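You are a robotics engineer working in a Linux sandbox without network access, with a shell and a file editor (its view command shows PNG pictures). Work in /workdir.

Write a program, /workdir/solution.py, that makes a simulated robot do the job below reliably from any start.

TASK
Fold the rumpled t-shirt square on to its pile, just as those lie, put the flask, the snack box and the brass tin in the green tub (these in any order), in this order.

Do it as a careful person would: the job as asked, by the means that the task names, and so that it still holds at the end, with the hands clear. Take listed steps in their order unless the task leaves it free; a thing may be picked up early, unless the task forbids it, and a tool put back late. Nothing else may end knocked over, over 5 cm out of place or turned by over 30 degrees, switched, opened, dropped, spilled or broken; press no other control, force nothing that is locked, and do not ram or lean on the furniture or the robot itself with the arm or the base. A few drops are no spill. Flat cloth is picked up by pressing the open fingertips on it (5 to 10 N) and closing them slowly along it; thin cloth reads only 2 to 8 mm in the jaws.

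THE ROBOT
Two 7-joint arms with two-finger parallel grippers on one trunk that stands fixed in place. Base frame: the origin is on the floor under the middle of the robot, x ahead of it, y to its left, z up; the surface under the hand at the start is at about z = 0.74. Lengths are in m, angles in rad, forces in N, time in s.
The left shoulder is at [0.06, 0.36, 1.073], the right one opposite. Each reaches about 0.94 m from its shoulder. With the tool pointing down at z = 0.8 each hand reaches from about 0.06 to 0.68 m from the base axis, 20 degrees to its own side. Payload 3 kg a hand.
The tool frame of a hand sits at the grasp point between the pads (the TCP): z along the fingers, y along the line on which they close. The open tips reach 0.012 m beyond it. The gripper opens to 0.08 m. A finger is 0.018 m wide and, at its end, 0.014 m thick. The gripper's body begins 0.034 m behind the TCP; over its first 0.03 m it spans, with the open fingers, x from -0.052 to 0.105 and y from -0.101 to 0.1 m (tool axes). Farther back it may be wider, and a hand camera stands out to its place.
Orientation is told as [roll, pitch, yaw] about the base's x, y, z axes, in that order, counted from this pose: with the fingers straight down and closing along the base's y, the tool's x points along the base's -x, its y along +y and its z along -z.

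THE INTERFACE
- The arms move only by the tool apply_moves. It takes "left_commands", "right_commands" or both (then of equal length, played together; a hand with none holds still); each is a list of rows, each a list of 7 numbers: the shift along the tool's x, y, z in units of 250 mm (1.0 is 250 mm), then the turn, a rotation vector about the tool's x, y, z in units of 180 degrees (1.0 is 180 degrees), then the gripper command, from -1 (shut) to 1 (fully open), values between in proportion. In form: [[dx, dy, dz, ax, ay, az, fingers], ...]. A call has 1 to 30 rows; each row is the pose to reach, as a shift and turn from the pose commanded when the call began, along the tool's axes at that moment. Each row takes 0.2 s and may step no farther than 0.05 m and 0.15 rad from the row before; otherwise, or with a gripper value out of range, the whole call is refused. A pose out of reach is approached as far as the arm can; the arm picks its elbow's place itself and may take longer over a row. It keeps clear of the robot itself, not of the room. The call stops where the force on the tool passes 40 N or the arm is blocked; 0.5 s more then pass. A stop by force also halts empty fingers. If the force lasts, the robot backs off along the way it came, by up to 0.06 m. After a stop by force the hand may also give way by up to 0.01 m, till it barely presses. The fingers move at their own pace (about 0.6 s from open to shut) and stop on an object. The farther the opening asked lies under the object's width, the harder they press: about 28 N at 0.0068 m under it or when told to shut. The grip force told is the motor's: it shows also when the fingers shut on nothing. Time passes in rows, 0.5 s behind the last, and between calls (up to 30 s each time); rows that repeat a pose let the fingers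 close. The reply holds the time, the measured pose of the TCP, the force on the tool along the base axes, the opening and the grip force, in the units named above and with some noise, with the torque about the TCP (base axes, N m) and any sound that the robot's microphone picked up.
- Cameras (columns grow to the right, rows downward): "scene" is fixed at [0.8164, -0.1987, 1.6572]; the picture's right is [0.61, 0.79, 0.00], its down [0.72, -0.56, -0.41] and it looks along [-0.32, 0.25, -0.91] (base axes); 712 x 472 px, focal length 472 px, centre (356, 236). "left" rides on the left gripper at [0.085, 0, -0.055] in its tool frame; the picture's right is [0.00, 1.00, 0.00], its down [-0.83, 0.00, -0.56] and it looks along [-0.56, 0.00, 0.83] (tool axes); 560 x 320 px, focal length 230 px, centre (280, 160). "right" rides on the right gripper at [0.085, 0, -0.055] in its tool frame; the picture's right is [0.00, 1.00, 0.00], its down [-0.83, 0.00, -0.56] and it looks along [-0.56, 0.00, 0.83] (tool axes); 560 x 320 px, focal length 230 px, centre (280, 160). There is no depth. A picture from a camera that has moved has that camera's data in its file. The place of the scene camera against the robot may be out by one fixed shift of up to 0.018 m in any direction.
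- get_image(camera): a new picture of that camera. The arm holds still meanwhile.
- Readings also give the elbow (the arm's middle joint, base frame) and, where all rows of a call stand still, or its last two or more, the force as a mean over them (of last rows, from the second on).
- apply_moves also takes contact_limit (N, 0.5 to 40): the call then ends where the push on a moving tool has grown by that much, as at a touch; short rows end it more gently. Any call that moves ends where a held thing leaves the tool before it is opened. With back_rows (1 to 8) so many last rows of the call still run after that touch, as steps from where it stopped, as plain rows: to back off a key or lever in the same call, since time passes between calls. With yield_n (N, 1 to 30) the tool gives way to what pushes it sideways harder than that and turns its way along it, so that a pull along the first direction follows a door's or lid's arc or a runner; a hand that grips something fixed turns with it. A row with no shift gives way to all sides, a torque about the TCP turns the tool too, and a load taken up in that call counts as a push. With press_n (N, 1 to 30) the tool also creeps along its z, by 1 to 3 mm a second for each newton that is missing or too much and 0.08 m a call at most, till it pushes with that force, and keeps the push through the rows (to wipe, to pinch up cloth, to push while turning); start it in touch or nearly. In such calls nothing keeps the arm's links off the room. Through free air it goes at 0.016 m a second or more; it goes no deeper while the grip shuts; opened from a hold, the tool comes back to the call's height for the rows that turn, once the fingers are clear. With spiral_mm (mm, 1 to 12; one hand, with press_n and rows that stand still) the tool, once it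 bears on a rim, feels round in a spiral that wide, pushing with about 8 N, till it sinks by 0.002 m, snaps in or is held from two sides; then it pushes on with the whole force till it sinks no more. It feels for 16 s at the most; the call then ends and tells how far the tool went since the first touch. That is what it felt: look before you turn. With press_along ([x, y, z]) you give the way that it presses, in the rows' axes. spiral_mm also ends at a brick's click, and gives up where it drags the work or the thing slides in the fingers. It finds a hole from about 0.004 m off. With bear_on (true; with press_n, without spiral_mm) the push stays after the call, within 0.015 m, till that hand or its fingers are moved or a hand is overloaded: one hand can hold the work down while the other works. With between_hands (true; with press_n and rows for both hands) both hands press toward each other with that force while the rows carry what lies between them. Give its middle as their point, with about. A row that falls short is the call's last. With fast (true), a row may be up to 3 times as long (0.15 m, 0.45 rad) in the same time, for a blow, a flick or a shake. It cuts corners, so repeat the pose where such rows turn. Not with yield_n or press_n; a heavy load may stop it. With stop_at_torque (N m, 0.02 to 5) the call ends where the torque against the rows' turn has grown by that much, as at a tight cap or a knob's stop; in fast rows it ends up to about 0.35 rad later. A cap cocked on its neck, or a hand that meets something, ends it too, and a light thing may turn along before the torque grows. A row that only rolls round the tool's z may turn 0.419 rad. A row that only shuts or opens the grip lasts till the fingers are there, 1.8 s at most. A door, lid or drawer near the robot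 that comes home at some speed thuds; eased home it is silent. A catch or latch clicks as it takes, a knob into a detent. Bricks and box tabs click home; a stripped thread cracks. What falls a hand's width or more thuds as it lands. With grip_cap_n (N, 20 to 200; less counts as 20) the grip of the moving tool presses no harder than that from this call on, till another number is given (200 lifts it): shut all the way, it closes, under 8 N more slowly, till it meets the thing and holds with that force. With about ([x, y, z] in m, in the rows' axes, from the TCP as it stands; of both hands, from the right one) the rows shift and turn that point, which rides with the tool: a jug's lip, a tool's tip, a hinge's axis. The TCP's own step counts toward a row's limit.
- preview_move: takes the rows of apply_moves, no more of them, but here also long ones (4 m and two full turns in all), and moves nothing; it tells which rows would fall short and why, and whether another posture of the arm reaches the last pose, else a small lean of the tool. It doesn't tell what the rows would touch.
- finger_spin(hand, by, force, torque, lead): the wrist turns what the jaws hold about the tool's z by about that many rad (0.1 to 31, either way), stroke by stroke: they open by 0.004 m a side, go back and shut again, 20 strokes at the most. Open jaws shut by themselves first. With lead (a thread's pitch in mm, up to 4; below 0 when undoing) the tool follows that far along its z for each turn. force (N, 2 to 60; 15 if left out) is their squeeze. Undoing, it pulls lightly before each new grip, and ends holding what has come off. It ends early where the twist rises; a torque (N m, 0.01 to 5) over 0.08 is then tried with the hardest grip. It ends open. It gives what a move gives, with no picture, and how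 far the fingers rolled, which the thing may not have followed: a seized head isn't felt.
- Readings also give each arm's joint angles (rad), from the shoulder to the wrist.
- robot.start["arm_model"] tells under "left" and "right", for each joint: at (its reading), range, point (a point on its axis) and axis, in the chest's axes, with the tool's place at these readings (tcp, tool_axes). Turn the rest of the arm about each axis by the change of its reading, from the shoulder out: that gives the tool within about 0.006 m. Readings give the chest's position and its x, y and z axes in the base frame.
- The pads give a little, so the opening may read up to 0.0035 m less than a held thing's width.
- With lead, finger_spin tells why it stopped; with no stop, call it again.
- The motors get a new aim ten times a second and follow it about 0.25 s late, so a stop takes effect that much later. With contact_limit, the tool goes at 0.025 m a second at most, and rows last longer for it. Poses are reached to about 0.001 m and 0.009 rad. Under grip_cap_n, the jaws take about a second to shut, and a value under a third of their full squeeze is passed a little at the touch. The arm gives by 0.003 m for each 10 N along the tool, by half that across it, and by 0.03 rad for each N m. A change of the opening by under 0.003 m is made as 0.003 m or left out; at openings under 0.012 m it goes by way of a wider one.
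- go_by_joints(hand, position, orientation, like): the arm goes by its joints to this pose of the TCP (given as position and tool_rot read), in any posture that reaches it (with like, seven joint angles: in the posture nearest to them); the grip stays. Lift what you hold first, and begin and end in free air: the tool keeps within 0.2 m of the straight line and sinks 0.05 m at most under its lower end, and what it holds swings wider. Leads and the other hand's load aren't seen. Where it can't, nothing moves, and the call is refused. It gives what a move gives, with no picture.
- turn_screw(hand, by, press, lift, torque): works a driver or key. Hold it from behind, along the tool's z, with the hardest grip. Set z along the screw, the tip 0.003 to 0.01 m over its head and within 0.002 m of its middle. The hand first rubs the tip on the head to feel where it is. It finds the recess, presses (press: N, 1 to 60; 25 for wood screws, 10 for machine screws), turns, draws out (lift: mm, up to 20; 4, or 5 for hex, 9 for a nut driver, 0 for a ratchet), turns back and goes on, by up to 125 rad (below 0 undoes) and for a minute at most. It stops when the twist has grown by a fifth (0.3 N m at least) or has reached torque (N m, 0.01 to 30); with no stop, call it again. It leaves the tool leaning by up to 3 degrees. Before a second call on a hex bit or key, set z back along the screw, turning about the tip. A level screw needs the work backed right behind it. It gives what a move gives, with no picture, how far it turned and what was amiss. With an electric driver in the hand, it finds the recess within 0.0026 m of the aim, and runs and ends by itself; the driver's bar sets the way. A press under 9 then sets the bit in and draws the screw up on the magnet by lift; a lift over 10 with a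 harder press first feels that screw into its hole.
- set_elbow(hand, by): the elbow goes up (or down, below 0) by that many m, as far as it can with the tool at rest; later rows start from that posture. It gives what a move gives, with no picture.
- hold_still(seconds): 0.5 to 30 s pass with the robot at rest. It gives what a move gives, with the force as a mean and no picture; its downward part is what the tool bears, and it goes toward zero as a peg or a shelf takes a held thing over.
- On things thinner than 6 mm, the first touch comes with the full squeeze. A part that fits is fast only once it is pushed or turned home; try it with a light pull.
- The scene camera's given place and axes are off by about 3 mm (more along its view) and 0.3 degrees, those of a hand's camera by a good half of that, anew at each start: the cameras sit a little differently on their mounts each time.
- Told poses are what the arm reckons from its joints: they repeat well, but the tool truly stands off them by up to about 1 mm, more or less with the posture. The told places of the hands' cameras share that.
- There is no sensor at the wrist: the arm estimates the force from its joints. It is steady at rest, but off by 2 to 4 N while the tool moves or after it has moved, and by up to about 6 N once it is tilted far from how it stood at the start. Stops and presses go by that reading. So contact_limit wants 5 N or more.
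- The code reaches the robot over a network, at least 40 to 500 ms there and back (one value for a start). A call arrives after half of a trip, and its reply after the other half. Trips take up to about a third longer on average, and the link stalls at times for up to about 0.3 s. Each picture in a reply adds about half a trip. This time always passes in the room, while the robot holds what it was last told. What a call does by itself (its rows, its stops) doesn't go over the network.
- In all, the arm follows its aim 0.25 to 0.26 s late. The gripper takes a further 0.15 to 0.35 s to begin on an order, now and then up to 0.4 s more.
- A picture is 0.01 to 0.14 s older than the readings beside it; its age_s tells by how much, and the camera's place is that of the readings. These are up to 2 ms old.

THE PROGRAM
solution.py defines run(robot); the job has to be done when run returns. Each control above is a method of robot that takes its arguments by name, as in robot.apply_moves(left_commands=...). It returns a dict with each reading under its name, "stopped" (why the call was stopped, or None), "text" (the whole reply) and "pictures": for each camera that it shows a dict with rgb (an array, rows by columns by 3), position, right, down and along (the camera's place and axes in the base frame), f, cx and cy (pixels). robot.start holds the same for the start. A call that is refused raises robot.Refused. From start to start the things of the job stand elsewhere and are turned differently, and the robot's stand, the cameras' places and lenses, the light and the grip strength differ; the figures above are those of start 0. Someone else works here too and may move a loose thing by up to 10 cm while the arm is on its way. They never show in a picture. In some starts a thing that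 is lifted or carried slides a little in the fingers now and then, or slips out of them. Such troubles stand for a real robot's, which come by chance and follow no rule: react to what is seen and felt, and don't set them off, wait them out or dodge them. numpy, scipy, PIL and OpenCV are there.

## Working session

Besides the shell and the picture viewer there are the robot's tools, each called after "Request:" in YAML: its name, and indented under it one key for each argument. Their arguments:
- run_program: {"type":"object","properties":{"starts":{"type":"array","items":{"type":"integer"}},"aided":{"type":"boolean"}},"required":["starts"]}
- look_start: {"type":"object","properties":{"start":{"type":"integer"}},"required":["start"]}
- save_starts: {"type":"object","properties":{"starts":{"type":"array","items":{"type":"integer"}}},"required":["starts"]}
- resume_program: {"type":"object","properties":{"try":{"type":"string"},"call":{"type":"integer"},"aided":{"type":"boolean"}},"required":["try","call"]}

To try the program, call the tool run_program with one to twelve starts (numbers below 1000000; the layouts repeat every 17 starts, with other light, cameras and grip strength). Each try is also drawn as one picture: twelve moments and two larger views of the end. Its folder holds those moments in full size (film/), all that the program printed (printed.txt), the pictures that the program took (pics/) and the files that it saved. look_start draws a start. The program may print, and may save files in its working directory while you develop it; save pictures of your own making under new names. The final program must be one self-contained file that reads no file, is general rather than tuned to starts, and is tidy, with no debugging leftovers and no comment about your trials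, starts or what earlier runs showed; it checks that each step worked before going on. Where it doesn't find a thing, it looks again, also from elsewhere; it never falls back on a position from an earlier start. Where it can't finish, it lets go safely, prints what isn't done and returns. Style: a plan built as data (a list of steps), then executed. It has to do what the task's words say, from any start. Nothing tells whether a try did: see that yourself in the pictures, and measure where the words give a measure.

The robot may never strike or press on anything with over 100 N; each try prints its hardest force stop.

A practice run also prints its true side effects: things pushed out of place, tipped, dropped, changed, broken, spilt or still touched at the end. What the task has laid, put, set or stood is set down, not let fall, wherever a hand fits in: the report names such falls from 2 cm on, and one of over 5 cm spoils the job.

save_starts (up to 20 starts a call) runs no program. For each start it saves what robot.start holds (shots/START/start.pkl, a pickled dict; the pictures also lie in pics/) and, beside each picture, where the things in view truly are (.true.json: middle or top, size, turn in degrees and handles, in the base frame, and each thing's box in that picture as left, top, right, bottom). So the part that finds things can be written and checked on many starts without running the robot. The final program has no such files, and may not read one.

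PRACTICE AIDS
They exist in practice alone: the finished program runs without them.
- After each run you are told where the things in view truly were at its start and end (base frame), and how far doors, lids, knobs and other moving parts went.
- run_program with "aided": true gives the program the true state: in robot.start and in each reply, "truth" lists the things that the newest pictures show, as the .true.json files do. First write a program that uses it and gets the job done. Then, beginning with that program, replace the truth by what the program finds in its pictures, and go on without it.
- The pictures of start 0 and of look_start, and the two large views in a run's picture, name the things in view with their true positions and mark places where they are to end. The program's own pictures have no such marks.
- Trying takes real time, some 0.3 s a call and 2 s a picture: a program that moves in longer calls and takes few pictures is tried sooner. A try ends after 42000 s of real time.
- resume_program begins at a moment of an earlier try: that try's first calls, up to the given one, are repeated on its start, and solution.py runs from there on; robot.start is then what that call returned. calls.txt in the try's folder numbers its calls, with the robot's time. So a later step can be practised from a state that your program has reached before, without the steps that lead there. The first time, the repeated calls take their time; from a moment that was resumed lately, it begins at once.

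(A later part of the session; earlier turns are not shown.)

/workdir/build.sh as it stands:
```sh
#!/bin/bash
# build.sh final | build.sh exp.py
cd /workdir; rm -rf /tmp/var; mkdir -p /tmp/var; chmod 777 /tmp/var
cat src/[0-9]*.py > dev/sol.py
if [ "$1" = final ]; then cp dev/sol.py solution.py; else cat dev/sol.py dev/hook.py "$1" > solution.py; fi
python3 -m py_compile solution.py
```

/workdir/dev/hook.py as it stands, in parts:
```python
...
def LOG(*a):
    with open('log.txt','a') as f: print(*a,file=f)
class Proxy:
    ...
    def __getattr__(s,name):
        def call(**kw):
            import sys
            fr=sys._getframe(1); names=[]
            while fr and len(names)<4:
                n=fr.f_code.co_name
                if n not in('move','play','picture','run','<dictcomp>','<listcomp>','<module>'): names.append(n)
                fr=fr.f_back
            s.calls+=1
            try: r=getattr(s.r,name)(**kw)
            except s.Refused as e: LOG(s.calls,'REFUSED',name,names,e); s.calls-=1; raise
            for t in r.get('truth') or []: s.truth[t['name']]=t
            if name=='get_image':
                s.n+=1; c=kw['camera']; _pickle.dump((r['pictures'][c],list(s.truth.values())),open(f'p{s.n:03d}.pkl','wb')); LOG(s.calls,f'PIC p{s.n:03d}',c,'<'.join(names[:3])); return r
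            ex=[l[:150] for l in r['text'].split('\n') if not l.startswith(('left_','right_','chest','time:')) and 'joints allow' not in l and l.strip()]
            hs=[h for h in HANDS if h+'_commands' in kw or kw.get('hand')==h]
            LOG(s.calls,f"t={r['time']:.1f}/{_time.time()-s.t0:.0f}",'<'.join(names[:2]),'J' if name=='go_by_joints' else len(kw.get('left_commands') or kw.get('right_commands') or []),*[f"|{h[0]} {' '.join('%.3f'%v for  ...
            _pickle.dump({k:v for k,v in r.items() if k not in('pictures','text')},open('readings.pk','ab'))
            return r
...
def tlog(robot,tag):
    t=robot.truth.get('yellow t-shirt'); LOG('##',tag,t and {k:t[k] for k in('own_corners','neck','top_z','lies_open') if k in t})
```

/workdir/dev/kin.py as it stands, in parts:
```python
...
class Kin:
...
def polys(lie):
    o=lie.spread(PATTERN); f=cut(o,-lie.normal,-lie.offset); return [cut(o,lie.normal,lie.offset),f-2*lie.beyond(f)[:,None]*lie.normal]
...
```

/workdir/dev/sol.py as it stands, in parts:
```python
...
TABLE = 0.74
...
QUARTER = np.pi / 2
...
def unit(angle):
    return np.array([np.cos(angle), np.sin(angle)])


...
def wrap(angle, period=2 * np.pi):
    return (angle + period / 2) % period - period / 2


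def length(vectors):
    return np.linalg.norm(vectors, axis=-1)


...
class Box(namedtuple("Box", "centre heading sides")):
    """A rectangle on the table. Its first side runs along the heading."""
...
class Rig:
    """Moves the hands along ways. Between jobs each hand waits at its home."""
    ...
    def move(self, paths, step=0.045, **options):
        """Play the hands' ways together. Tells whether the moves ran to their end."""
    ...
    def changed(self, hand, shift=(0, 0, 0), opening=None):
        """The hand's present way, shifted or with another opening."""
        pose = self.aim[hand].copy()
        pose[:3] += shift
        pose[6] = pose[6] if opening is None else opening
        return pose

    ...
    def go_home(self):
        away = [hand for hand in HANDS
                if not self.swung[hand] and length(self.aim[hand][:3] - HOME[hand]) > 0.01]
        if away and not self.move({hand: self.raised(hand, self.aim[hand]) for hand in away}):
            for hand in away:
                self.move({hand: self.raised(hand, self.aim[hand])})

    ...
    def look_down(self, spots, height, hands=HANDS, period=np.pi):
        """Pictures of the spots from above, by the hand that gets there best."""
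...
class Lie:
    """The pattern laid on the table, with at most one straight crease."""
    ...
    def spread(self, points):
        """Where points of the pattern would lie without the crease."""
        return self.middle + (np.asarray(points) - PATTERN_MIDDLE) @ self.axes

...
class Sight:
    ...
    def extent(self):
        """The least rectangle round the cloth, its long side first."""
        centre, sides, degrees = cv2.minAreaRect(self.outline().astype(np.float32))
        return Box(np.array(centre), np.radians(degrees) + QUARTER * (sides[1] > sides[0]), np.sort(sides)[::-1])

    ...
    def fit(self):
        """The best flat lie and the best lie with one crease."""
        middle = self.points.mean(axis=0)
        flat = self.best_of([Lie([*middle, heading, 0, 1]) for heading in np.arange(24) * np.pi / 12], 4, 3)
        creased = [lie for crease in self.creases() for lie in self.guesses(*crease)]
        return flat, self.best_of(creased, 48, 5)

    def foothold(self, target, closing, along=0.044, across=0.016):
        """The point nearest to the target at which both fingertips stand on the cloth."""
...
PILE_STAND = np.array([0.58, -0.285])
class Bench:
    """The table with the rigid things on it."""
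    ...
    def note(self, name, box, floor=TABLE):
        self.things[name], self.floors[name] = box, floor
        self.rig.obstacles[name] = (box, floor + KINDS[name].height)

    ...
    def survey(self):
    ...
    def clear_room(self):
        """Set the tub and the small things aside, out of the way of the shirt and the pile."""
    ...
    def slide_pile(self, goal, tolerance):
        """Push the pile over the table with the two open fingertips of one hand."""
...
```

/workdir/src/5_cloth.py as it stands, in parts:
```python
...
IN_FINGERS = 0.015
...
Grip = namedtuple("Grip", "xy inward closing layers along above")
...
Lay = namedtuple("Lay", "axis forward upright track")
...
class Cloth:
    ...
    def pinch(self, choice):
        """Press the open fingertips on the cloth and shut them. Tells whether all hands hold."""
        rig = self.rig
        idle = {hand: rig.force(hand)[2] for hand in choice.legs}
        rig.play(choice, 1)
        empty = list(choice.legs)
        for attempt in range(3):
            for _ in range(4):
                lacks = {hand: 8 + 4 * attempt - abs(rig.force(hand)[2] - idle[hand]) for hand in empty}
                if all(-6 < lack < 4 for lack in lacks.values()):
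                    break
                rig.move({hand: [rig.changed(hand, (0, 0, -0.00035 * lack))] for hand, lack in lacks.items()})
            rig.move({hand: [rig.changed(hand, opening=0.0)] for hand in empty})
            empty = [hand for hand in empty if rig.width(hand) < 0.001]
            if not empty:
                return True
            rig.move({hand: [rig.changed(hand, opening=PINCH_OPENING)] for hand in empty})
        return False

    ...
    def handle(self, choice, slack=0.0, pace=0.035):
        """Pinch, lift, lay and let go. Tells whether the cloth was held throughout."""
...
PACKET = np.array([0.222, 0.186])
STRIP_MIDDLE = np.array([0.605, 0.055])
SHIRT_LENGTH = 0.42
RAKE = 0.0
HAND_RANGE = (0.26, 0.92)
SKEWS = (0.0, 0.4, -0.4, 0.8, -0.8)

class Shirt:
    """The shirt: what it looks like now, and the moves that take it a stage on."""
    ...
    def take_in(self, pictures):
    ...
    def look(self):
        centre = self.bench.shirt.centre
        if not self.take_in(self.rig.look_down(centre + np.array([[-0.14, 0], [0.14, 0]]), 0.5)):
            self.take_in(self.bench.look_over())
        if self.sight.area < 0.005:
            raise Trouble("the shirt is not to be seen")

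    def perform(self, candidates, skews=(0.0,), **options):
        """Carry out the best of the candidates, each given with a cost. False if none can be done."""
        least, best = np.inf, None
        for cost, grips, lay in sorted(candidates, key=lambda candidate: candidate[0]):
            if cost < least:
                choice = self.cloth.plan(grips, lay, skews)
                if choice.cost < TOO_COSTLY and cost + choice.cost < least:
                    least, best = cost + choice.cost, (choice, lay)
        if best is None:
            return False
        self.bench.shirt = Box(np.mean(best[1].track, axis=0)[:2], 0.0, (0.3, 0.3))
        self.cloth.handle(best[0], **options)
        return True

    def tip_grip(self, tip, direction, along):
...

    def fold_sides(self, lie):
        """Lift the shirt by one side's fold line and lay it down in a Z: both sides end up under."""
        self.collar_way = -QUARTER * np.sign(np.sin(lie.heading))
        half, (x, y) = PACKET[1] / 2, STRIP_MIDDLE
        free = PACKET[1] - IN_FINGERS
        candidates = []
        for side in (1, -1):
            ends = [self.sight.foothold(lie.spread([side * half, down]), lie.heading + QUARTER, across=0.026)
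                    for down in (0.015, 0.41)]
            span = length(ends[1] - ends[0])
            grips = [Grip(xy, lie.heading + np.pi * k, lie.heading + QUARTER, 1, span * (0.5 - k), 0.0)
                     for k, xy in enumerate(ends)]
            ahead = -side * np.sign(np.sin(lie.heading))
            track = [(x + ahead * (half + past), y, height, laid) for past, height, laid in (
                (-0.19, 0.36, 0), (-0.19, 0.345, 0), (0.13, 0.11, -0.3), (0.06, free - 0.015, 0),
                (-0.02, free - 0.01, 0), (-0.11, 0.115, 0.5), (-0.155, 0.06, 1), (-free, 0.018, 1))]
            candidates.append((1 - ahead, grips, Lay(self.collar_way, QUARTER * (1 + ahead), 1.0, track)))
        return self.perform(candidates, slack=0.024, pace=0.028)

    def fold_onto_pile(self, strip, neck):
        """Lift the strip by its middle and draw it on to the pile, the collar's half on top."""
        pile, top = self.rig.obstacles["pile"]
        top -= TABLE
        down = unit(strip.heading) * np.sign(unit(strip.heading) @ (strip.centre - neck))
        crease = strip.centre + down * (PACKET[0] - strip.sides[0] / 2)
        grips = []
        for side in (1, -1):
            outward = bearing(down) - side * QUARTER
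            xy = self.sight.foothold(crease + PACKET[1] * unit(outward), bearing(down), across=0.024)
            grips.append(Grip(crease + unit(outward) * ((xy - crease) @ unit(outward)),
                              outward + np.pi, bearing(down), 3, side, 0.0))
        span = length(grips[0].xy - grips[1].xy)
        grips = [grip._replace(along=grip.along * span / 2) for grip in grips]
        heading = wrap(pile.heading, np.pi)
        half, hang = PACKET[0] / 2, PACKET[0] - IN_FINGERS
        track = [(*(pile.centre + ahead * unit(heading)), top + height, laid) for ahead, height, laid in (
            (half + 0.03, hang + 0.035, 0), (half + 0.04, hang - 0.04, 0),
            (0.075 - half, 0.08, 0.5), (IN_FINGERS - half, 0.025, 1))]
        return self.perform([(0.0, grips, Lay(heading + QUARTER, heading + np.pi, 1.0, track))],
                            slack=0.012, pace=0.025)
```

View /workdir/view/a.png

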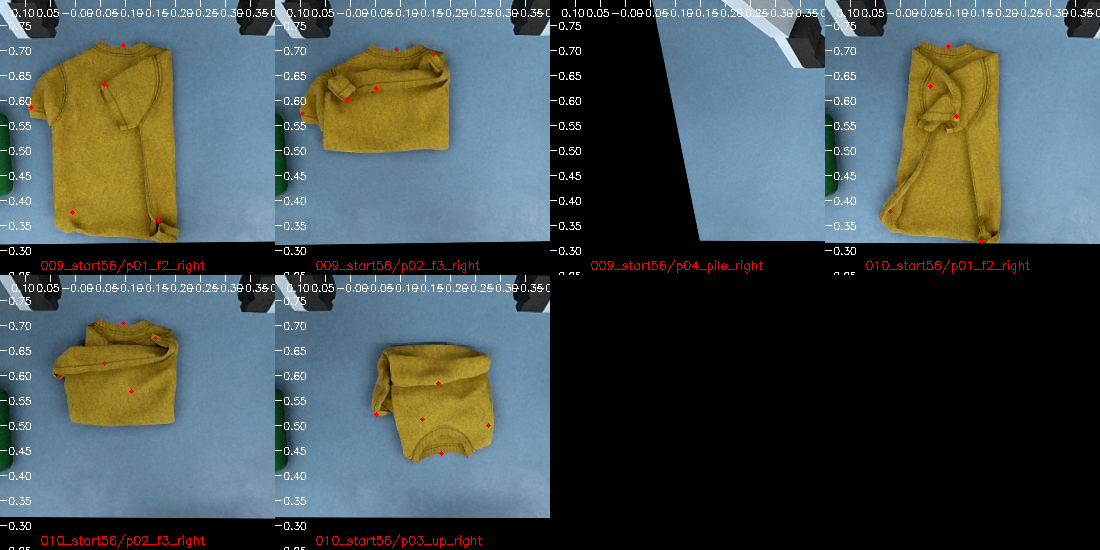

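```bash
cd /workdir && python3 - <<'E'
import pickle,re
for s in (5,9,3,22,12):
    R=[]
    with open(f'runs/013_start{s}/readings.pk','rb') as f:
        while 1:
            try: R.append(pickle.load(f))
            except EOFError: break
    L=[l for l in open(f'runs/013_start{s}/log.txt') if re.match(r'\d+ t=',l)]
    for i,(l,r) in enumerate(zip(L,R)):
        if i and ('pinch' in l or 'handle' in l or 'let_go' in l or 'tighten' in l) and s in (9,3):
            print(s,'%.1f'%(r['time']-R[i-1]['time']),l.strip()[:150].split(' ',2)[2],r['left_finger_force'],r['right_finger_force'])
E
```

```text
9 2.2 _shot_play<pinch 5 |r 0.528 -0.318 0.758 F3 -1 5.8 w29.9 0.0 0.1
9 5.6 pinch<handle 1 |r 0.529 -0.318 0.758 F2 2 6.2 w3.9 0.1 11.0
9 5.8 _shot_play<handle 22 |r 0.518 0.226 1.256 F-0 0 -0.7 w3.4 0.0 7.0
9 4.1 _shot_play<handle 17 |r 0.521 -0.255 0.770 F1 0 0.0 w3.4 0.0 7.6
9 2.0 handle<perform 1 |r 0.520 -0.255 0.769 F1 -0 -0.2 w20.3 0.0 0.1
9 2.0 _shot_play<handle 7 |r 0.519 -0.295 0.850 F1 -0 -1.1 w20.3 0.0 0.0
9 1.6 _shot_play<pinch 5 |l 0.544 0.142 0.759 F0 1 3.6 w30.4 |r 0.519 -0.238 0.757 F-0 -1 5.1 w30.4 0.0 0.4
9 0.7 pinch<handle 1 |l 0.544 0.142 0.758 F-0 2 5.7 w30.4 |r 0.519 -0.238 0.757 F-1 -2 8.7 w30.4 0.0 0.2
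9 5.6 pinch<handle 1 |l 0.544 0.142 0.758 F0 0 5.0 w4.2 |r 0.519 -0.238 0.757 F1 1 4.6 w3.4 11.2 15.1
9 3.2 _shot_play<handle 12 |l 0.660 0.147 1.122 F-2 -1 -0.3 w3.9 |r 0.660 -0.226 1.122 F1 -0 0.4 w3.4 9.9 14.5
9 2.9 tighten<handle 20 |l 0.660 0.184 1.123 F0 -4 -1.7 w4.2 |r 0.660 -0.264 1.122 F1 2 0.0 w3.4 !! ["stopped in row 11 (right hand): the f 10.7 14.7
9 4.7 _shot_play<handle 20 |l 0.395 0.182 0.768 F1 -2 0.9 w4.2 |r 0.399 -0.260 0.767 F1 1 0.2 w3.4 10.7 15.1
9 1.3 handle<perform 1 |l 0.395 0.182 0.768 F-1 -0 0.4 w20.0 |r 0.399 -0.261 0.767 F1 -1 0.2 w20.5 0.1 0.1
9 1.7 _shot_play<handle 6 |l 0.356 0.181 0.848 F0 0 1.5 w20.0 |r 0.360 -0.259 0.848 F1 -0 -1.8 w20.3 0.1 0.0
9 1.6 _shot_play<pinch 5 |r 0.400 0.172 0.756 F-0 -0 3.7 w30.2 0.0 0.1
9 0.8 pinch<handle 1 |r 0.401 0.172 0.756 F-1 -1 6.4 w30.2 0.1 0.1
9 5.6 pinch<handle 1 |r 0.401 0.172 0.756 F1 0 6.2 w3.1 0.1 8.5
9 3.7 _shot_play<handle 15 |r 0.518 0.227 1.256 F0 -1 -0.1 w3.1 0.1 8.1
9 4.0 _shot_play<handle 17 |r 0.520 -0.254 0.770 F0 0 0.4 w3.1 0.1 8.5
9 1.1 handle<perform 1 |r 0.520 -0.254 0.770 F0 -0 -0.8 w20.0 0.0 0.1
9 1.9 _shot_play<handle 7 |r 0.520 -0.295 0.849 F0 -0 -0.9 w20.0 0.0 0.1
9 1.6 _shot_play<pinch 5 |l 0.519 0.140 0.760 F-2 0 4.9 w29.9 |r 0.513 -0.236 0.757 F-0 -1 7.2 w30.2 0.0 0.0
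9 5.5 pinch<handle 1 |l 0.519 0.139 0.759 F-1 -3 4.0 w0.8 |r 0.513 -0.235 0.757 F0 0 4.7 w3.4 1.3 10.0
9 2.1 pinch<handle 1 |l 0.520 0.139 0.760 F0 -1 1.8 w29.9 0.0 9.8
9 0.8 pinch<handle 1 |l 0.520 0.139 0.759 F1 -1 9.3 w29.9 0.0 9.6
9 5.5 pinch<handle 1 |l 0.520 0.138 0.759 F-1 -4 11.9 w2.3 7.5 9.2
9 3.2 _shot_play<handle 13 |l 0.660 0.143 1.122 F-1 -1 1.1 w2.1 |r 0.661 -0.223 1.122 F0 0 -0.7 w3.4 6.0 8.9
9 3.2 tighten<handle 20 |l 0.660 0.185 1.122 F1 -1 0.9 w2.3 |r 0.660 -0.265 1.122 F0 2 -0.5 w3.4 !! ["stopped in row 13 (right hand): the f 6.9 9.6
9 4.6 _shot_play<handle 20 |l 0.398 0.179 0.766 F-0 -4 1.1 w2.1 |r 0.400 -0.263 0.764 F1 2 0.6 w3.4 7.4 9.2
9 1.3 handle<perform 1 |l 0.398 0.180 0.766 F-0 -1 1.4 w20.3 |r 0.401 -0.264 0.765 F0 -1 -0.1 w20.3 0.0 0.1
9 1.7 _shot_play<handle 6 |l 0.359 0.179 0.846 F1 -1 1.7 w20.3 |r 0.362 -0.262 0.846 F0 -0 -0.7 w20.3 0.1 0.1
9 1.6 _shot_play<pinch 5 |l 0.632 -0.138 0.756 F0 1 5.4 w30.4 |r 0.409 -0.274 0.758 F1 -1 3.4 w29.9 0.0 0.0
9 0.7 pinch<handle 1 |l 0.632 -0.138 0.756 F1 2 7.3 w30.4 |r 0.409 -0.274 0.757 F0 -1 5.3 w29.9 0.1 0.1
9 2.6 pinch<handle 1 |l 0.632 -0.138 0.756 F0 1 7.9 w4.2 |r 0.409 -0.274 0.758 F0 -1 5.5 w3.1 44.9 44.6
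9 4.5 _shot_play<handle 16 |l 0.659 0.117 1.241 F-0 -1 0.9 w4.2 |r 0.660 -0.159 1.229 F-0 -0 0.5 w3.1 44.6 44.6
9 7.1 _shot_play<handle 28 |l 0.371 0.118 0.768 F-0 0 0.2 w3.9 |r 0.384 -0.158 0.769 F2 0 1.7 w2.9 45.0 45.1
9 1.2 handle<perform 1 |l 0.371 0.118 0.768 F-0 -0 0.1 w17.7 |r 0.384 -0.158 0.767 F1 0 1.2 w21.8 0.1 0.1
9 2.0 _shot_play<handle 6 |l 0.332 0.117 0.847 F-0 -0 0.0 w17.7 |r 0.345 -0.156 0.847 F1 -0 0.0 w21.8 0.0 0.1
9 1.6 _shot_play<pinch 5 |l 0.380 -0.154 0.757 F-0 -1 -0.6 w29.9 0.0 0.2
9 0.7 pinch<handle 1 |l 0.381 -0.155 0.756 F-1 -0 4.5 w29.9 0.1 0.0
9 5.6 pinch<handle 1 |l 0.380 -0.155 0.756 F-2 -1 6.2 w3.9 13.5 0.0
9 4.7 _shot_play<handle 21 |l 0.519 0.230 1.252 F-1 -0 -0.5 w3.6 13.6 0.0
9 4.1 _shot_play<handle 17 |l 0.518 -0.252 0.767 F-2 -2 0.2 w3.6 12.5 0.1
9 1.3 handle<perform 1 |l 0.518 -0.252 0.767 F-1 -1 -0.8 w19.5 0.1 0.0
9 1.8 _shot_play<handle 6 |l 0.517 -0.290 0.848 F1 -2 2.5 w19.5 0.0 0.1
3 1.6 _shot_play<pinch 5 |r 0.569 -0.168 0.758 F-1 1 3.4 w30.3 0.1 0.2
3 2.4 pinch<handle 1 |r 0.569 -0.168 0.758 F0 0 2.5 w1.9 0.0 36.7
3 4.9 _shot_play<handle 21 |r 0.516 0.227 1.256 F1 -1 -1.5 w1.9 0.0 37.4
3 4.4 _shot_play<handle 17 |r 0.520 -0.254 0.770 F-0 1 -1.1 w1.9 0.0 36.8
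3 1.8 handle<perform 1 |r 0.520 -0.254 0.770 F0 0 -1.0 w20.0 0.0 0.1
3 2.1 _shot_play<handle 7 |r 0.520 -0.294 0.849 F1 -1 -2.4 w20.0 0.0 0.1
3 2.5 _shot_play<pinch 5 |l 0.538 0.156 0.756 F0 -1 0.8 w30.3 |r 0.512 -0.240 0.756 F2 0 2.0 w30.0 0.4 0.2
3 0.9 pinch<handle 1 |l 0.538 0.156 0.755 F-1 -0 5.2 w30.3 |r 0.512 -0.240 0.756 F1 0 6.0 w30.0 0.0 0.1
3 5.7 pinch<handle 1 |l 0.538 0.156 0.755 F-2 -1 3.2 w4.1 |r 0.512 -0.240 0.756 F1 1 4.5 w4.1 10.1 12.8
3 3.3 _shot_play<handle 13 |l 0.659 0.151 1.122 F-2 -1 -1.0 w4.1 |r 0.659 -0.231 1.123 F0 2 -1.1 w4.1 10.0 12.2
3 3.7 tighten<handle 20 |l 0.659 0.195 1.122 F-1 -4 -1.1 w4.4 |r 0.659 -0.274 1.122 F-0 4 -0.4 w4.1 !! ["stopped in row 13 (left hand): the 10.5 12.8
3 4.7 _shot_play<handle 20 |l 0.398 0.190 0.768 F-3 -4 2.7 w4.4 |r 0.401 -0.271 0.766 F2 3 -0.4 w4.1 9.7 12.8
3 1.7 handle<perform 1 |l 0.397 0.191 0.766 F-2 -3 0.7 w20.4 |r 0.401 -0.271 0.766 F2 2 -0.6 w20.4 0.1 0.0
3 1.9 _shot_play<handle 6 |l 0.358 0.190 0.848 F-1 -3 -0.7 w20.4 |r 0.362 -0.269 0.846 F-0 1 -1.3 w20.4 0.1 0.1
3 1.7 _shot_play<pinch 5 |l 0.410 0.178 0.757 F-3 0 2.6 w30.3 0.0 0.0
3 0.9 pinch<handle 1 |l 0.410 0.178 0.756 F-4 2 5.8 w30.0 0.1 0.1
3 1.3 pinch<handle 1 |l 0.410 0.177 0.756 F-2 -2 4.3 w3.3 36.9 0.0
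3 3.7 _shot_play<handle 15 |l 0.520 0.231 1.252 F-1 0 -1.1 w3.3 37.0 0.0
3 4.7 _shot_play<handle 17 |l 0.517 -0.252 0.766 F-3 -1 0.5 w3.0 37.2 0.1
3 1.7 handle<perform 1 |l 0.517 -0.252 0.766 F-2 -1 0.4 w20.0 0.1 0.0
3 1.9 _shot_play<handle 6 |l 0.517 -0.290 0.846 F-2 -1 -0.3 w20.0 0.0 0.1
3 1.7 _shot_play<pinch 5 |l 0.485 0.147 0.757 F-1 -1 7.6 w30.3 |r 0.518 -0.246 0.757 F-2 2 5.0 w30.0 0.0 0.1
3 5.7 pinch<handle 1 |l 0.484 0.147 0.757 F-1 -2 4.9 w3.7 |r 0.518 -0.245 0.757 F-0 1 3.5 w3.0 36.6 9.2
3 3.2 _shot_play<handle 12 |l 0.661 0.156 1.123 F-2 -3 -2.5 w3.7 |r 0.660 -0.236 1.122 F-0 1 -0.7 w3.0 37.0 8.4
3 3.6 tighten<handle 20 |l 0.659 0.197 1.121 F-2 -3 -0.3 w3.7 |r 0.659 -0.277 1.123 F-0 4 -2.1 w3.0 !! ["stopped in row 13 (right hand): th 36.6 8.4
3 4.9 _shot_play<handle 20 |l 0.397 0.193 0.768 F1 -4 1.8 w3.7 |r 0.400 -0.275 0.766 F0 4 -0.3 w3.0 37.3 8.2
3 1.9 handle<perform 1 |l 0.397 0.194 0.768 F-1 -1 0.9 w19.6 |r 0.400 -0.275 0.765 F0 0 -0.7 w20.0 0.0 0.0
3 1.9 _shot_play<handle 6 |l 0.358 0.193 0.849 F-2 -1 -0.1 w19.6 |r 0.361 -0.274 0.847 F-1 0 -1.3 w20.0 0.1 0.2
3 1.7 _shot_play<pinch 5 |l 0.383 -0.206 0.756 F-2 -2 0.6 w29.6 0.1 0.0
3 0.9 pinch<handle 1 |l 0.383 -0.207 0.755 F-2 -0 4.7 w29.6 0.1 0.1
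3 5.7 pinch<handle 1 |l 0.382 -0.206 0.755 F-2 -2 3.4 w3.3 12.5 0.0
3 4.9 _shot_play<handle 21 |l 0.520 0.231 1.253 F-1 -1 -0.2 w3.3 13.4 0.0
3 4.3 _shot_play<handle 16 |l 0.517 -0.252 0.769 F-1 1 -0.1 w3.3 12.4 0.0
3 1.6 handle<perform 1 |l 0.517 -0.252 0.767 F-2 1 0.6 w20.4 0.2 0.0
3 1.9 _shot_play<handle 6 |l 0.517 -0.290 0.848 F-1 1 -0.9 w20.4 0.1 0.0
3 1.7 _shot_play<pinch 5 |l 0.507 0.170 0.757 F-2 1 4.7 w30.0 |r 0.529 -0.248 0.757 F-1 1 5.7 w30.3 0.0 0.2
3 5.8 pinch<handle 1 |l 0.506 0.169 0.758 F-1 -3 3.9 w2.6 |r 0.529 -0.246 0.758 F0 3 5.5 w3.7 5.8 13.2
3 3.0 _shot_play<handle 12 |l 0.660 0.164 1.123 F-4 -3 -3.2 w2.2 |r 0.660 -0.244 1.123 F1 3 -1.1 w3.3 5.0 12.3
3 4.0 tighten<handle 20 |l 0.660 0.211 1.122 F-1 -5 -1.6 w2.6 |r 0.661 -0.290 1.123 F1 6 -0.2 w3.7 !! ["stopped in row 14 (left hand): the  6.1 13.8
3 4.7 _shot_play<handle 20 |l 0.398 0.208 0.767 F1 -5 2.5 w2.6 |r 0.401 -0.287 0.765 F1 5 0.4 w3.7 6.2 13.0
3 2.0 handle<perform 1 |l 0.398 0.208 0.767 F-2 -2 1.2 w20.4 |r 0.402 -0.288 0.766 F0 0 -0.8 w19.6 0.1 0.0
3 1.9 _shot_play<handle 6 |l 0.359 0.207 0.847 F-0 -2 -1.9 w20.4 |r 0.362 -0.287 0.846 F-0 1 -0.3 w19.6 0.1 0.0
```

```bash
cd /workdir && cat dev/kin.py dev/k_cloth.py dev/both.sh dev/data.py
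```

```text
"""kinematic stand-in for the robot, to catch errors offline"""
import pickle,numpy as np,sys,cv2,time
sys.path.insert(0,'/workdir/dev')
import sol
from sol import *
from data import survey
RGB={'tub':(30,110,40),'flask':(30,60,170),'snack box':(190,60,40),'brass tin':(190,140,30),'pile':(190,140,20)}
class Kin:
    class Refused(Exception): pass
    def __init__(s,n):
        s.start=pickle.load(open(f'/workdir/shots/{n}/start.pkl','rb')); s.t=0
        T=survey(n)[1]; c=lambda k:np.array(T[k]['centre'][:2]); h=lambda k:np.radians(T[k]['yaw'])+QUARTER
        s.th={k:Box(c(m),h(m),KINDS[k].patch) for k,m in {'tub':'green tub','flask':'flask','snack box':'snack box','brass tin':'brass tin','pile':'folded yellow t-shirt'}.items()}
        p=s.th['pile'].centre; s.low=np.array([p[0]-.245,p[1]+1.055-1.4]); s.high=s.low+[.72,1.4]
        hc=c('yellow t-shirt'); s.cloth=[hc+np.array([[.1,.07],[0,.11],[-.1,.06],[-.16,-.02],[-.08,-.05],[.03,-.11],[.1,-.08]])]
        s.arms={k:Arm(s.start['arm_model'][k],np.array(s.start['chest position'])) for k in HANDS}
        s.q={k:np.array(s.start[k+'_joint angles']) for k in HANDS}; s.w={k:.08 for k in HANDS}; s.held={k:None for k in HANDS}; s.script=[]
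        s.pose={k:(np.array(s.start[k+'_position']),Rotation.from_euler('xyz',s.start[k+'_tool_rot']).as_matrix()@FINGERS_DOWN) for k in HANDS}
    def reply(s):
        r={'stopped':None,'text':'','time':s.t}
        for k in HANDS:
            p,R=s.pose[k]; r[k+'_position']=list(p); r[k+'_tool_rot']=list(Rotation.from_matrix(R@FINGERS_DOWN).as_euler('xyz')); r[k+'_width']=s.w[k]; r[k+'_joint angles']=list(s.q[k]); r[k+'_wrist_force']=[0,0,max(0,.757-p[2])*3300]
        return r
    def apply_moves(s,**kw):
        for k in HANDS:
            rows=kw.get(k+'_commands')
            if not rows: continue
            p0,R0=s.pose[k]; assert len(rows)<=30
            for r in np.array(rows):
                p=p0+R0@r[:3]*.25; R=R0@Rotation.from_rotvec(r[3:6]*np.pi).as_matrix(); pp,PR=s.pose[k]
                assert length(p-pp)<=.05 and Rotation.from_matrix(PR.T@R).magnitude()<=.15,(length(p-pp),Rotation.from_matrix(PR.T@R).magnitude())
                s.pose[k]=(p,R); q,miss=s.arms[k].follow(s.q[k][None],way_of(p,R,np.zeros(7))[None],3); s.q[k]=q[0]
                if miss[0]>.004: print('  MISS',k,p.round(3),miss.round(3))
                w=(r[6]+1)*.04; h=s.held[k]
                if h in s.th:
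                    a=wrap(bearing(R[:2,1])-bearing(PR[:2,1])); b=s.th[h]; s.th[h]=Box(p[:2]+spun(b.centre-pp[:2],a),b.heading+a,b.sides)
                if w<.001 and not h:
                    s.held[k]='cloth'; s.w[k]=.003
                    for n in SMALL_THINGS+('tub',):
                        if (abs(s.th[n].gap(p[:2]))<.012 if n=='tub' else length(s.th[n].centre-p[:2])<.012): s.held[k]=n; s.w[k]=GRASPS[n].width; break
                elif w>.001:
                    s.w[k]=w; s.held[k]=None
                    if h=='cloth' and 'cloth' not in s.held.values() and s.script: s.cloth=s.script.pop(0)
                b=s.th['pile']
                if w>.07 and p[2]<.775 and b.gap(p[:2])<.012 and b.gap(p[:2])<b.gap(pp[:2]): s.th['pile']=b._replace(centre=b.centre+p[:2]-pp[:2])
        s.t+=.5+.2*len(kw.get('left_commands') or kw.get('right_commands')); return s.reply()
    def go_by_joints(s,hand,position,orientation,like):
        s.q[hand]=np.array(like); s.pose[hand]=(np.array(position),Rotation.from_euler('xyz',orientation).as_matrix()@FINGERS_DOWN); s.t+=5; return s.reply()
    def get_image(s,camera):
        p,R=s.pose[camera]; pic=dict(position=p+R@CAMERA_ON_TOOL,right=R@[0,1,0],down=R@[-.8285,0,-.56],along=R@[-.56,0,.8285],f=230,cx=280,cy=160)
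        im=np.full((320,560,3),(120,110,100),np.uint8)
        def poly(xy,z,col,z2=None):
            P=np.stack(in_picture(pic,xy,z),1)
            if z2: P=cv2.convexHull(np.vstack([P,np.stack(in_picture(pic,xy,z2),1)]).astype(np.float32))[:,0]
            if np.abs(P).max()<5000: cv2.fillPoly(im,[np.int32(P*16)],col,shift=4)
        v,u=np.indices((320,560)); xy=on_plane(pic,np.c_[u.ravel(),v.ravel()],TABLE); im[((xy>s.low)&(xy<s.high)).all(1).reshape(320,560)]=(80,110,135)
        for c in s.cloth:
            if len(c)>2: poly(c,TABLE+.003,(190,140,20))
        for n in('pile','tub')+SMALL_THINGS[::-1]:
            K=KINDS[n]; b=s.th[n]; xy=b.rim() if n not in('flask','brass tin') else b.centre+unit(np.arange(16)*np.pi/8).T*K.patch[0]/2
            poly(xy,TABLE+K.height,RGB[n],TABLE+K.height-K.coloured)
        pic['rgb']=im; return {'pictures':{camera:pic}}
def polys(lie):
    o=lie.spread(PATTERN); f=cut(o,-lie.normal,-lie.offset); return [cut(o,lie.normal,lie.offset),f-2*lie.beyond(f)[:,None]*lie.normal]
_b=Rig.begin
def b(self,c):
    import inspect; n=[f.function for f in inspect.stack()[1:4]]
    if n[0]!='look_down' or c.cost>3: print('   ',n[1] if n[1]!='perform' else n[2],'%.1f'%c.cost,{h[0]:l[1][-1][:6].round(2).tolist() for h,l in c.legs.items()} if VERB and n[0]!='look_down' else '')
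    _b(self,c)
Rig.begin=b; VERB=False
def explain(rig,c):
    paths={}
    for h,l in c.legs.items():
        w=np.vstack(l); paths[h]=np.concatenate([rig.raised(h,w[0])[::-1],w,rig.raised(h,w[-1])])
    d=subdivided(paths,.06,.3); tr={}; print('  cost %.1f'%c.cost)
    for h in HANDS:
        arm=rig.arms[h]
        if h not in d: tr[h]=arm.balls(arm.posture(rig.waiting(h,c.postures[h])[None],0))[0]; continue
        q=c.postures[h][None]; rows=[]; T=[]
        for k,w in enumerate(d[h]):
            cost,t=arm.rehearse(q,w[None,None],list(rig.obstacles.values()),rig.wall); q0=q; q,m=arm.follow(q,w[None]); T.append(t[0,0]); rows.append((cost[0],k,w,q[0],m[0],np.abs(q-q0).max()))
        tr[h]=np.array(T); c0,k,w,q,m,j=max(rows,key=lambda r:r[0]); mg=np.minimum(q-arm.low,arm.high-q)
        print('   ',h,'%.1f at %d/%d'%(c0,k,len(rows)),w[:6].round(2),'miss %.0f margin j%d %.2f elbow %.2f jump %.2f'%(m*1000,mg.argmin()+1,mg.min(),q[3],j),'pinch',c.legs[h][1][-1][:6].round(2))
    g=length(tr['left'][:,:,None]-tr['right'][:,None])-BALL_RADII-BALL_RADII[:,None]; print('    gap %.3f'%g.min(),np.unravel_index(g.argmin(),g.shape))
_pl=Cloth.plan
def pl(s,*a):
    c=_pl(s,*a)
    if VERB and c.cost>VERB: explain(s.rig,c)
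    return c
Cloth.plan=pl
_h=Cloth.handle
def hh(s,c,**k):
    if len(c.legs)>1 and not k: print('[%s]'%','.join('%.2f/%.2f'%tuple(c.legs[h][1][-1][:2]) for h in HANDS))
    return _h(s,c,**k)
Cloth.handle=hh
from kin import *
import kin,io,contextlib
def diag(end,y,kind):
    # crease from sleeve(+side) at left to other hem corner / other sleeve at right
    a=np.array([.235,.095]); b=np.array([-.15,.40]) if kind==0 else a*[-1,1]
    for sgn in(1,-1):
        a2,b2=a*[sgn,1],b*[sgn,1]; h=QUARTER+wrap(-QUARTER-bearing(a2-b2))
        l=Lie([0,0,h,0,9]); m=np.array([end,y])-l.spread((a2+b2)/2); l=Lie([*m,h,np.pi,m[0]-end])
        if kind==0 or l.beyond(l.spread([0,.4]))<0: return l
for n in map(int,sys.argv[1:]):
    r=Kin(n); t=time.time(); rig=Rig(r); bench=Bench(rig); sh=Shirt(rig,bench); o=io.StringIO()
    with contextlib.redirect_stdout(o):
      try:
        bench.survey(); sh.take_in(bench.overview); bench.clear_room(); o.truncate(0); o.seek(0); near=bench.low[0]; t0=r.t
        sh.look(); x=max(.52,near+.12); r.script=[[np.array([[x,.21],[x+.04,0],[x+.05,-.15],[x,-.22],[x-.05,-.15],[x-.04,0]])]]
        print(sh.draw_out(sh.sight.tips())); sh.look(); r.script=[polys(diag(max(.4,near+.04),-.04,0))]; print(sh.spread_by_ends())
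        for kind in(0,1):
            r.cloth=polys(diag(max(.4,near+.04),-.04,kind)); sh.look(); f,c=sh.sight.fit(); print('%.2f'%c.match,sh.spread_by_side(c))
        r.cloth=polys(Lie([max(.38,near+.03)+.19,0,-QUARTER+.28,0,9])); sh.look(); f,c=sh.sight.fit(); print('%.2f'%f.match)
        print(sh.spread_by_side(f,True))
        r.script=[[Box(STRIP_MIDDLE,QUARTER,(.42,.186)).rim()]]; print(sh.fold_sides(f)); sh.look()
        bench.slide_pile(PILE_STAND,.025); sh.look(); print(sh.fold_onto_pile(sh.sight.extent(),STRIP_MIDDLE+[0,.2]))
      except Trouble as e: print('TROUBLE',e)
    print(n,' '.join(o.getvalue().replace('spread_by_','').replace('fold_','').replace('True','').replace('<module>','P').split()),'t=%.0f cpu %.0f'%(r.t-t0,time.time()-t))
#!/bin/bash
cd /workdir; cat src/[0-9]*.py > dev/sol.py; cd dev; export OMP_NUM_THREADS=1 OPENBLAS_NUM_THREADS=1
(timeout 570 python3 -u $1 0 1 2 3 4 5 6 7 8 > /tmp/a.txt 2>&1 & timeout 570 python3 -u $1 9 10 11 12 13 14 15 16 > /tmp/b.txt 2>&1; wait); cat /tmp/a.txt /tmp/b.txt | cut -c1-${2:-330}
import pickle,cv2,numpy as np,glob
PILE={0:(.641,-.655),6:(.491,-.705),15:(.491,-.755)}
def proj(p,q):
    P=np.array(q)-p['position']; d=P@p['along']; return p['cx']+p['f']*(P@p['right'])/d,p['cy']+p['f']*(P@p['down'])/d
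def survey(s):
    d=glob.glob(f'/workdir/runs/01[12]_start{s}')[0]
    L=[pickle.load(open(f'{d}/p00{k}.pkl','rb')) for k in(1,2,3,4)]
    T={t['name']:t for t in L[-1][1]}
    if 'folded yellow t-shirt' not in T: T['folded yellow t-shirt']={'centre':[*PILE[s],.771],'yaw':-89}
    return [l[0] for l in L],T
```

```bash
cd /workdir && python3 - <<'E'
import re
p='src/5_cloth.py'; s=open(p).read()
a=s.index('    def fold_sides(self, lie):'); b=s.index('    def fold_onto_pile')
s=s[:a]+'''    def fold_sides(self, lie):
        """Lift the shirt by one side's fold line and lay it down in a Z: both sides end up under."""
        half, free = PACKET[1] / 2, PACKET[1] - IN_FINGERS
        candidates = []
        for side, collar in itertools.product((1, -1), (1, -1)):
            ends = [self.sight.foothold(lie.spread([side * half, down]), lie.heading + QUARTER, across=0.026)
                    for down in (0.0, 0.42)]
            span = length(ends[1] - ends[0]) + 0.004
            grips = [Grip(xy, lie.heading + np.pi * k, lie.heading + QUARTER, 1, span * (0.5 - k), 0.0)
                     for k, xy in enumerate(ends)]
            ahead = side * collar
            x = max(STRIP_MIDDLE[0] - 0.025 * ahead, self.bench.low[0] + half + 0.025)
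            track = [(x + ahead * (half + past), STRIP_MIDDLE[1], height, laid) for past, height, laid in (
                (-0.21, 0.36, 0), (-0.21, 0.35, 0), (0.09, 0.075, -0.3), (0.149, 0.06, -0.3), (0.03, 0.15, 0),
                (-0.005, 0.158, 0.3), (0.045 - free, 0.045, 1), (-free, 0.015, 1))]
            swing = abs(wrap(lie.heading + collar * QUARTER))
            lay = Lay(collar * QUARTER, QUARTER * (1 + ahead), 1.0, track)
            candidates += [(1 - ahead + swing, grips, lay)] * int(swing < 2.1)
        lay = self.perform(candidates, pace=0.028)
        return lay and lay.axis

'''+s[b:]
s=s.replace('''        if best is None:
            return False
''','''        if best is None:
            return None
''').replace('''        self.cloth.handle(best[0], **options)
        return True
''','''        self.cloth.handle(best[0], **options)
        return best[1]
''').replace('''                            slack=0.012, pace=0.025)''','''                            pace=0.025)''')
s=s.replace('''rig.move({hand: [rig.changed(hand, opening=0.0)] for hand in empty})
''','''rig.move({hand: [rig.changed(hand, opening=0.0)] for hand in empty}, **CLOSE)
''').replace("RAKE = 0.0\n","RAKE = 0.0\nCLOSE = {}\n")
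open(p,'w').write(s)
p='dev/hook.py'; s=open(p).read()
s=s.replace('''w{r[h+'_width']*1000:.1f}"''','''w{r[h+'_width']*1000:.1f} g{r[h+'_finger_force']:.0f}"''')
open(p,'w').write(s)
E
cat > dev/e_end.py <<'E'
def run(robot):
    global CLOSE
    robot=Proxy(robot); rig=Rig(robot); bench=Bench(rig); sh=Shirt(rig,bench)
    try:
        bench.survey(); sh.take_in(bench.overview); bench.clear_room()
        sh.look(); flat,cr=sh.sight.fit(); tlog(robot,'look %.3f %.3f area %.3f'%(flat.match,cr.match,sh.sight.area))
        CLOSE=dict(grip_cap_n=35)
        LOG('## OP sides'); cw=sh.fold_sides(flat); sh.look(); tlog(robot,str(sh.sight.extent()))
        neck=STRIP_MIDDLE+.2*unit(cw); rig.look_down([sh.sight.extent().centre],.3)
        bench.slide_pile(PILE_STAND,.02); sh.look()
        LOG('## OP pile',sh.fold_onto_pile(sh.sight.extent(),neck)); rig.look_down([bench.things['pile'].centre],.3); tlog(robot,'on pile')
        bench.shirt=None; bench.note('pile',bench.things['pile'],TABLE+.012); bench.slide_pile(bench.homes['pile'].centre,.015)
    except Trouble as e: LOG('## TROUBLE',e)
    rig.go_home()
E
cat > dev/k_end.py <<'E'
from kin import *
import kin,io,contextlib
for n in map(int,sys.argv[1:]):
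    r=Kin(n); t=time.time(); rig=Rig(r); bench=Bench(rig); sh=Shirt(rig,bench); o=io.StringIO()
    with contextlib.redirect_stdout(o):
      try:
        bench.survey(); sh.take_in(bench.overview); bench.clear_room(); o.truncate(0); o.seek(0); near=bench.low[0]; t0=r.t
        for h,d in((np.pi,.22),(0,.19)):
            r.cloth=polys(Lie([max(.35,near+.02)+d,0,h,0,9])); bench.shirt=Box(np.array([.6,0]),0,(.4,.4)); sh.look(); f,c=sh.sight.fit(); print(sh.fold_sides(f))
      except Trouble as e: print('TROUBLE',e)
    print(n,' '.join(o.getvalue().replace('spread_by_','').replace('fold_','').replace('True','').replace('<module>','P').split()),'t=%.0f cpu %.0f'%(r.t-t0,time.time()-t))
E
dev/both.sh k_end.py
```

```text
0 None None t=20 cpu 15
1 None None t=24 cpu 15
2 hh 1.8 -1.5707963267948966 hh 2.2 1.5707963267948966 t=86 cpu 13
3 hh 2.1 1.5707963267948966 hh 2.5 -1.5707963267948966 t=90 cpu 12
4 None None t=22 cpu 44
5 hh 1.9 -1.5707963267948966 hh 2.3 1.5707963267948966 t=92 cpu 15
6 hh 1.8 -1.5707963267948966 hh 2.0 1.5707963267948966 t=86 cpu 13
7 hh 1.9 -1.5707963267948966 hh 1.8 1.5707963267948966 t=86 cpu 14
8 hh 1.9 -1.5707963267948966 hh 1.9 1.5707963267948966 t=88 cpu 13
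9 hh 1.8 -1.5707963267948966 hh 2.2 1.5707963267948966 t=86 cpu 13
10 hh 1.9 -1.5707963267948966 hh 1.9 1.5707963267948966 t=86 cpu 13
11 hh 1.8 -1.5707963267948966 hh 3.0 1.5707963267948966 t=86 cpu 11
12 hh 1.8 -1.5707963267948966 hh 2.0 1.5707963267948966 t=92 cpu 13
13 hh 2.1 1.5707963267948966 hh 2.1 -1.5707963267948966 t=95 cpu 12
14 hh 2.1 1.5707963267948966 hh 2.5 -1.5707963267948966 t=90 cpu 13
15 hh 1.9 -1.5707963267948966 hh 2.0 1.5707963267948966 t=86 cpu 12
16 hh 2.2 1.5707963267948966 hh 3.5 1.5707963267948966 t=86 cpu 13
```

```bash
cd /workdir && ./build.sh dev/e_end.py
```

```text
(no output)
```

Request:
resume_program:
  try: "007_start56"
  call: 38
  aided: true

```text
start 56: the program ran to its end; ended at 512 s after 229 calls; force stops 1, the hardest at 40 N; side effects: tee pile was pushed out of place; picture: runs/014_start56/film.png
truly, at the start (base frame, m): yellow t-shirt middle [0.497, -0.245, 0.766], its own corners (two of the hem, then the upper outer ends) [[0.515, -0.251, 0.741], [0.479, -0.194, 0.741], [0.456, -0.159, 0.745], [0.565, -0.317, 0.741]], the middle of its top edge [0.493, -0.13, 0.741], 24% lying open; flask middle [0.333, 0.144, 0.807], turned 19.0 degrees; school basket top [0.487, 0.232, 0.745], turned 4.0 degrees; snack box middle [0.389, -0.044, 0.758], turned -123.0 degrees; brass tin middle [0.733, -0.047, 0.762], turned -88.0 degrees; green tub middle [0.487, 0.232, 0.765], turned 4.0 degrees; folded yellow t-shirt middle [0.491, -0.555, 0.771], turned -89.0 degrees; folded yellow t-shirt middle [0.49, -0.563, 0.75], turned -91.0 degrees
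truly, at the end (base frame, m): yellow t-shirt middle [0.584, -0.272, 0.791], its own corners (two of the hem, then the upper outer ends) [[0.68, -0.367, 0.786], [0.628, -0.176, 0.782], [0.667, -0.173, 0.778], [0.66, -0.301, 0.787]], the middle of its top edge [0.674, -0.245, 0.787], 33% lying open; flask middle [0.805, -0.496, 0.807], turned 12.0 degrees; school basket top [0.458, 0.418, 0.745], turned 90.0 degrees; snack box middle [0.671, 0.329, 0.758], turned -90.0 degrees; brass tin middle [0.779, 0.383, 0.762], turned -87.0 degrees; folded yellow t-shirt middle [0.576, -0.279, 0.771], turned -81.0 degrees; green tub middle [0.458, 0.418, 0.765], turned 90.0 degrees
```

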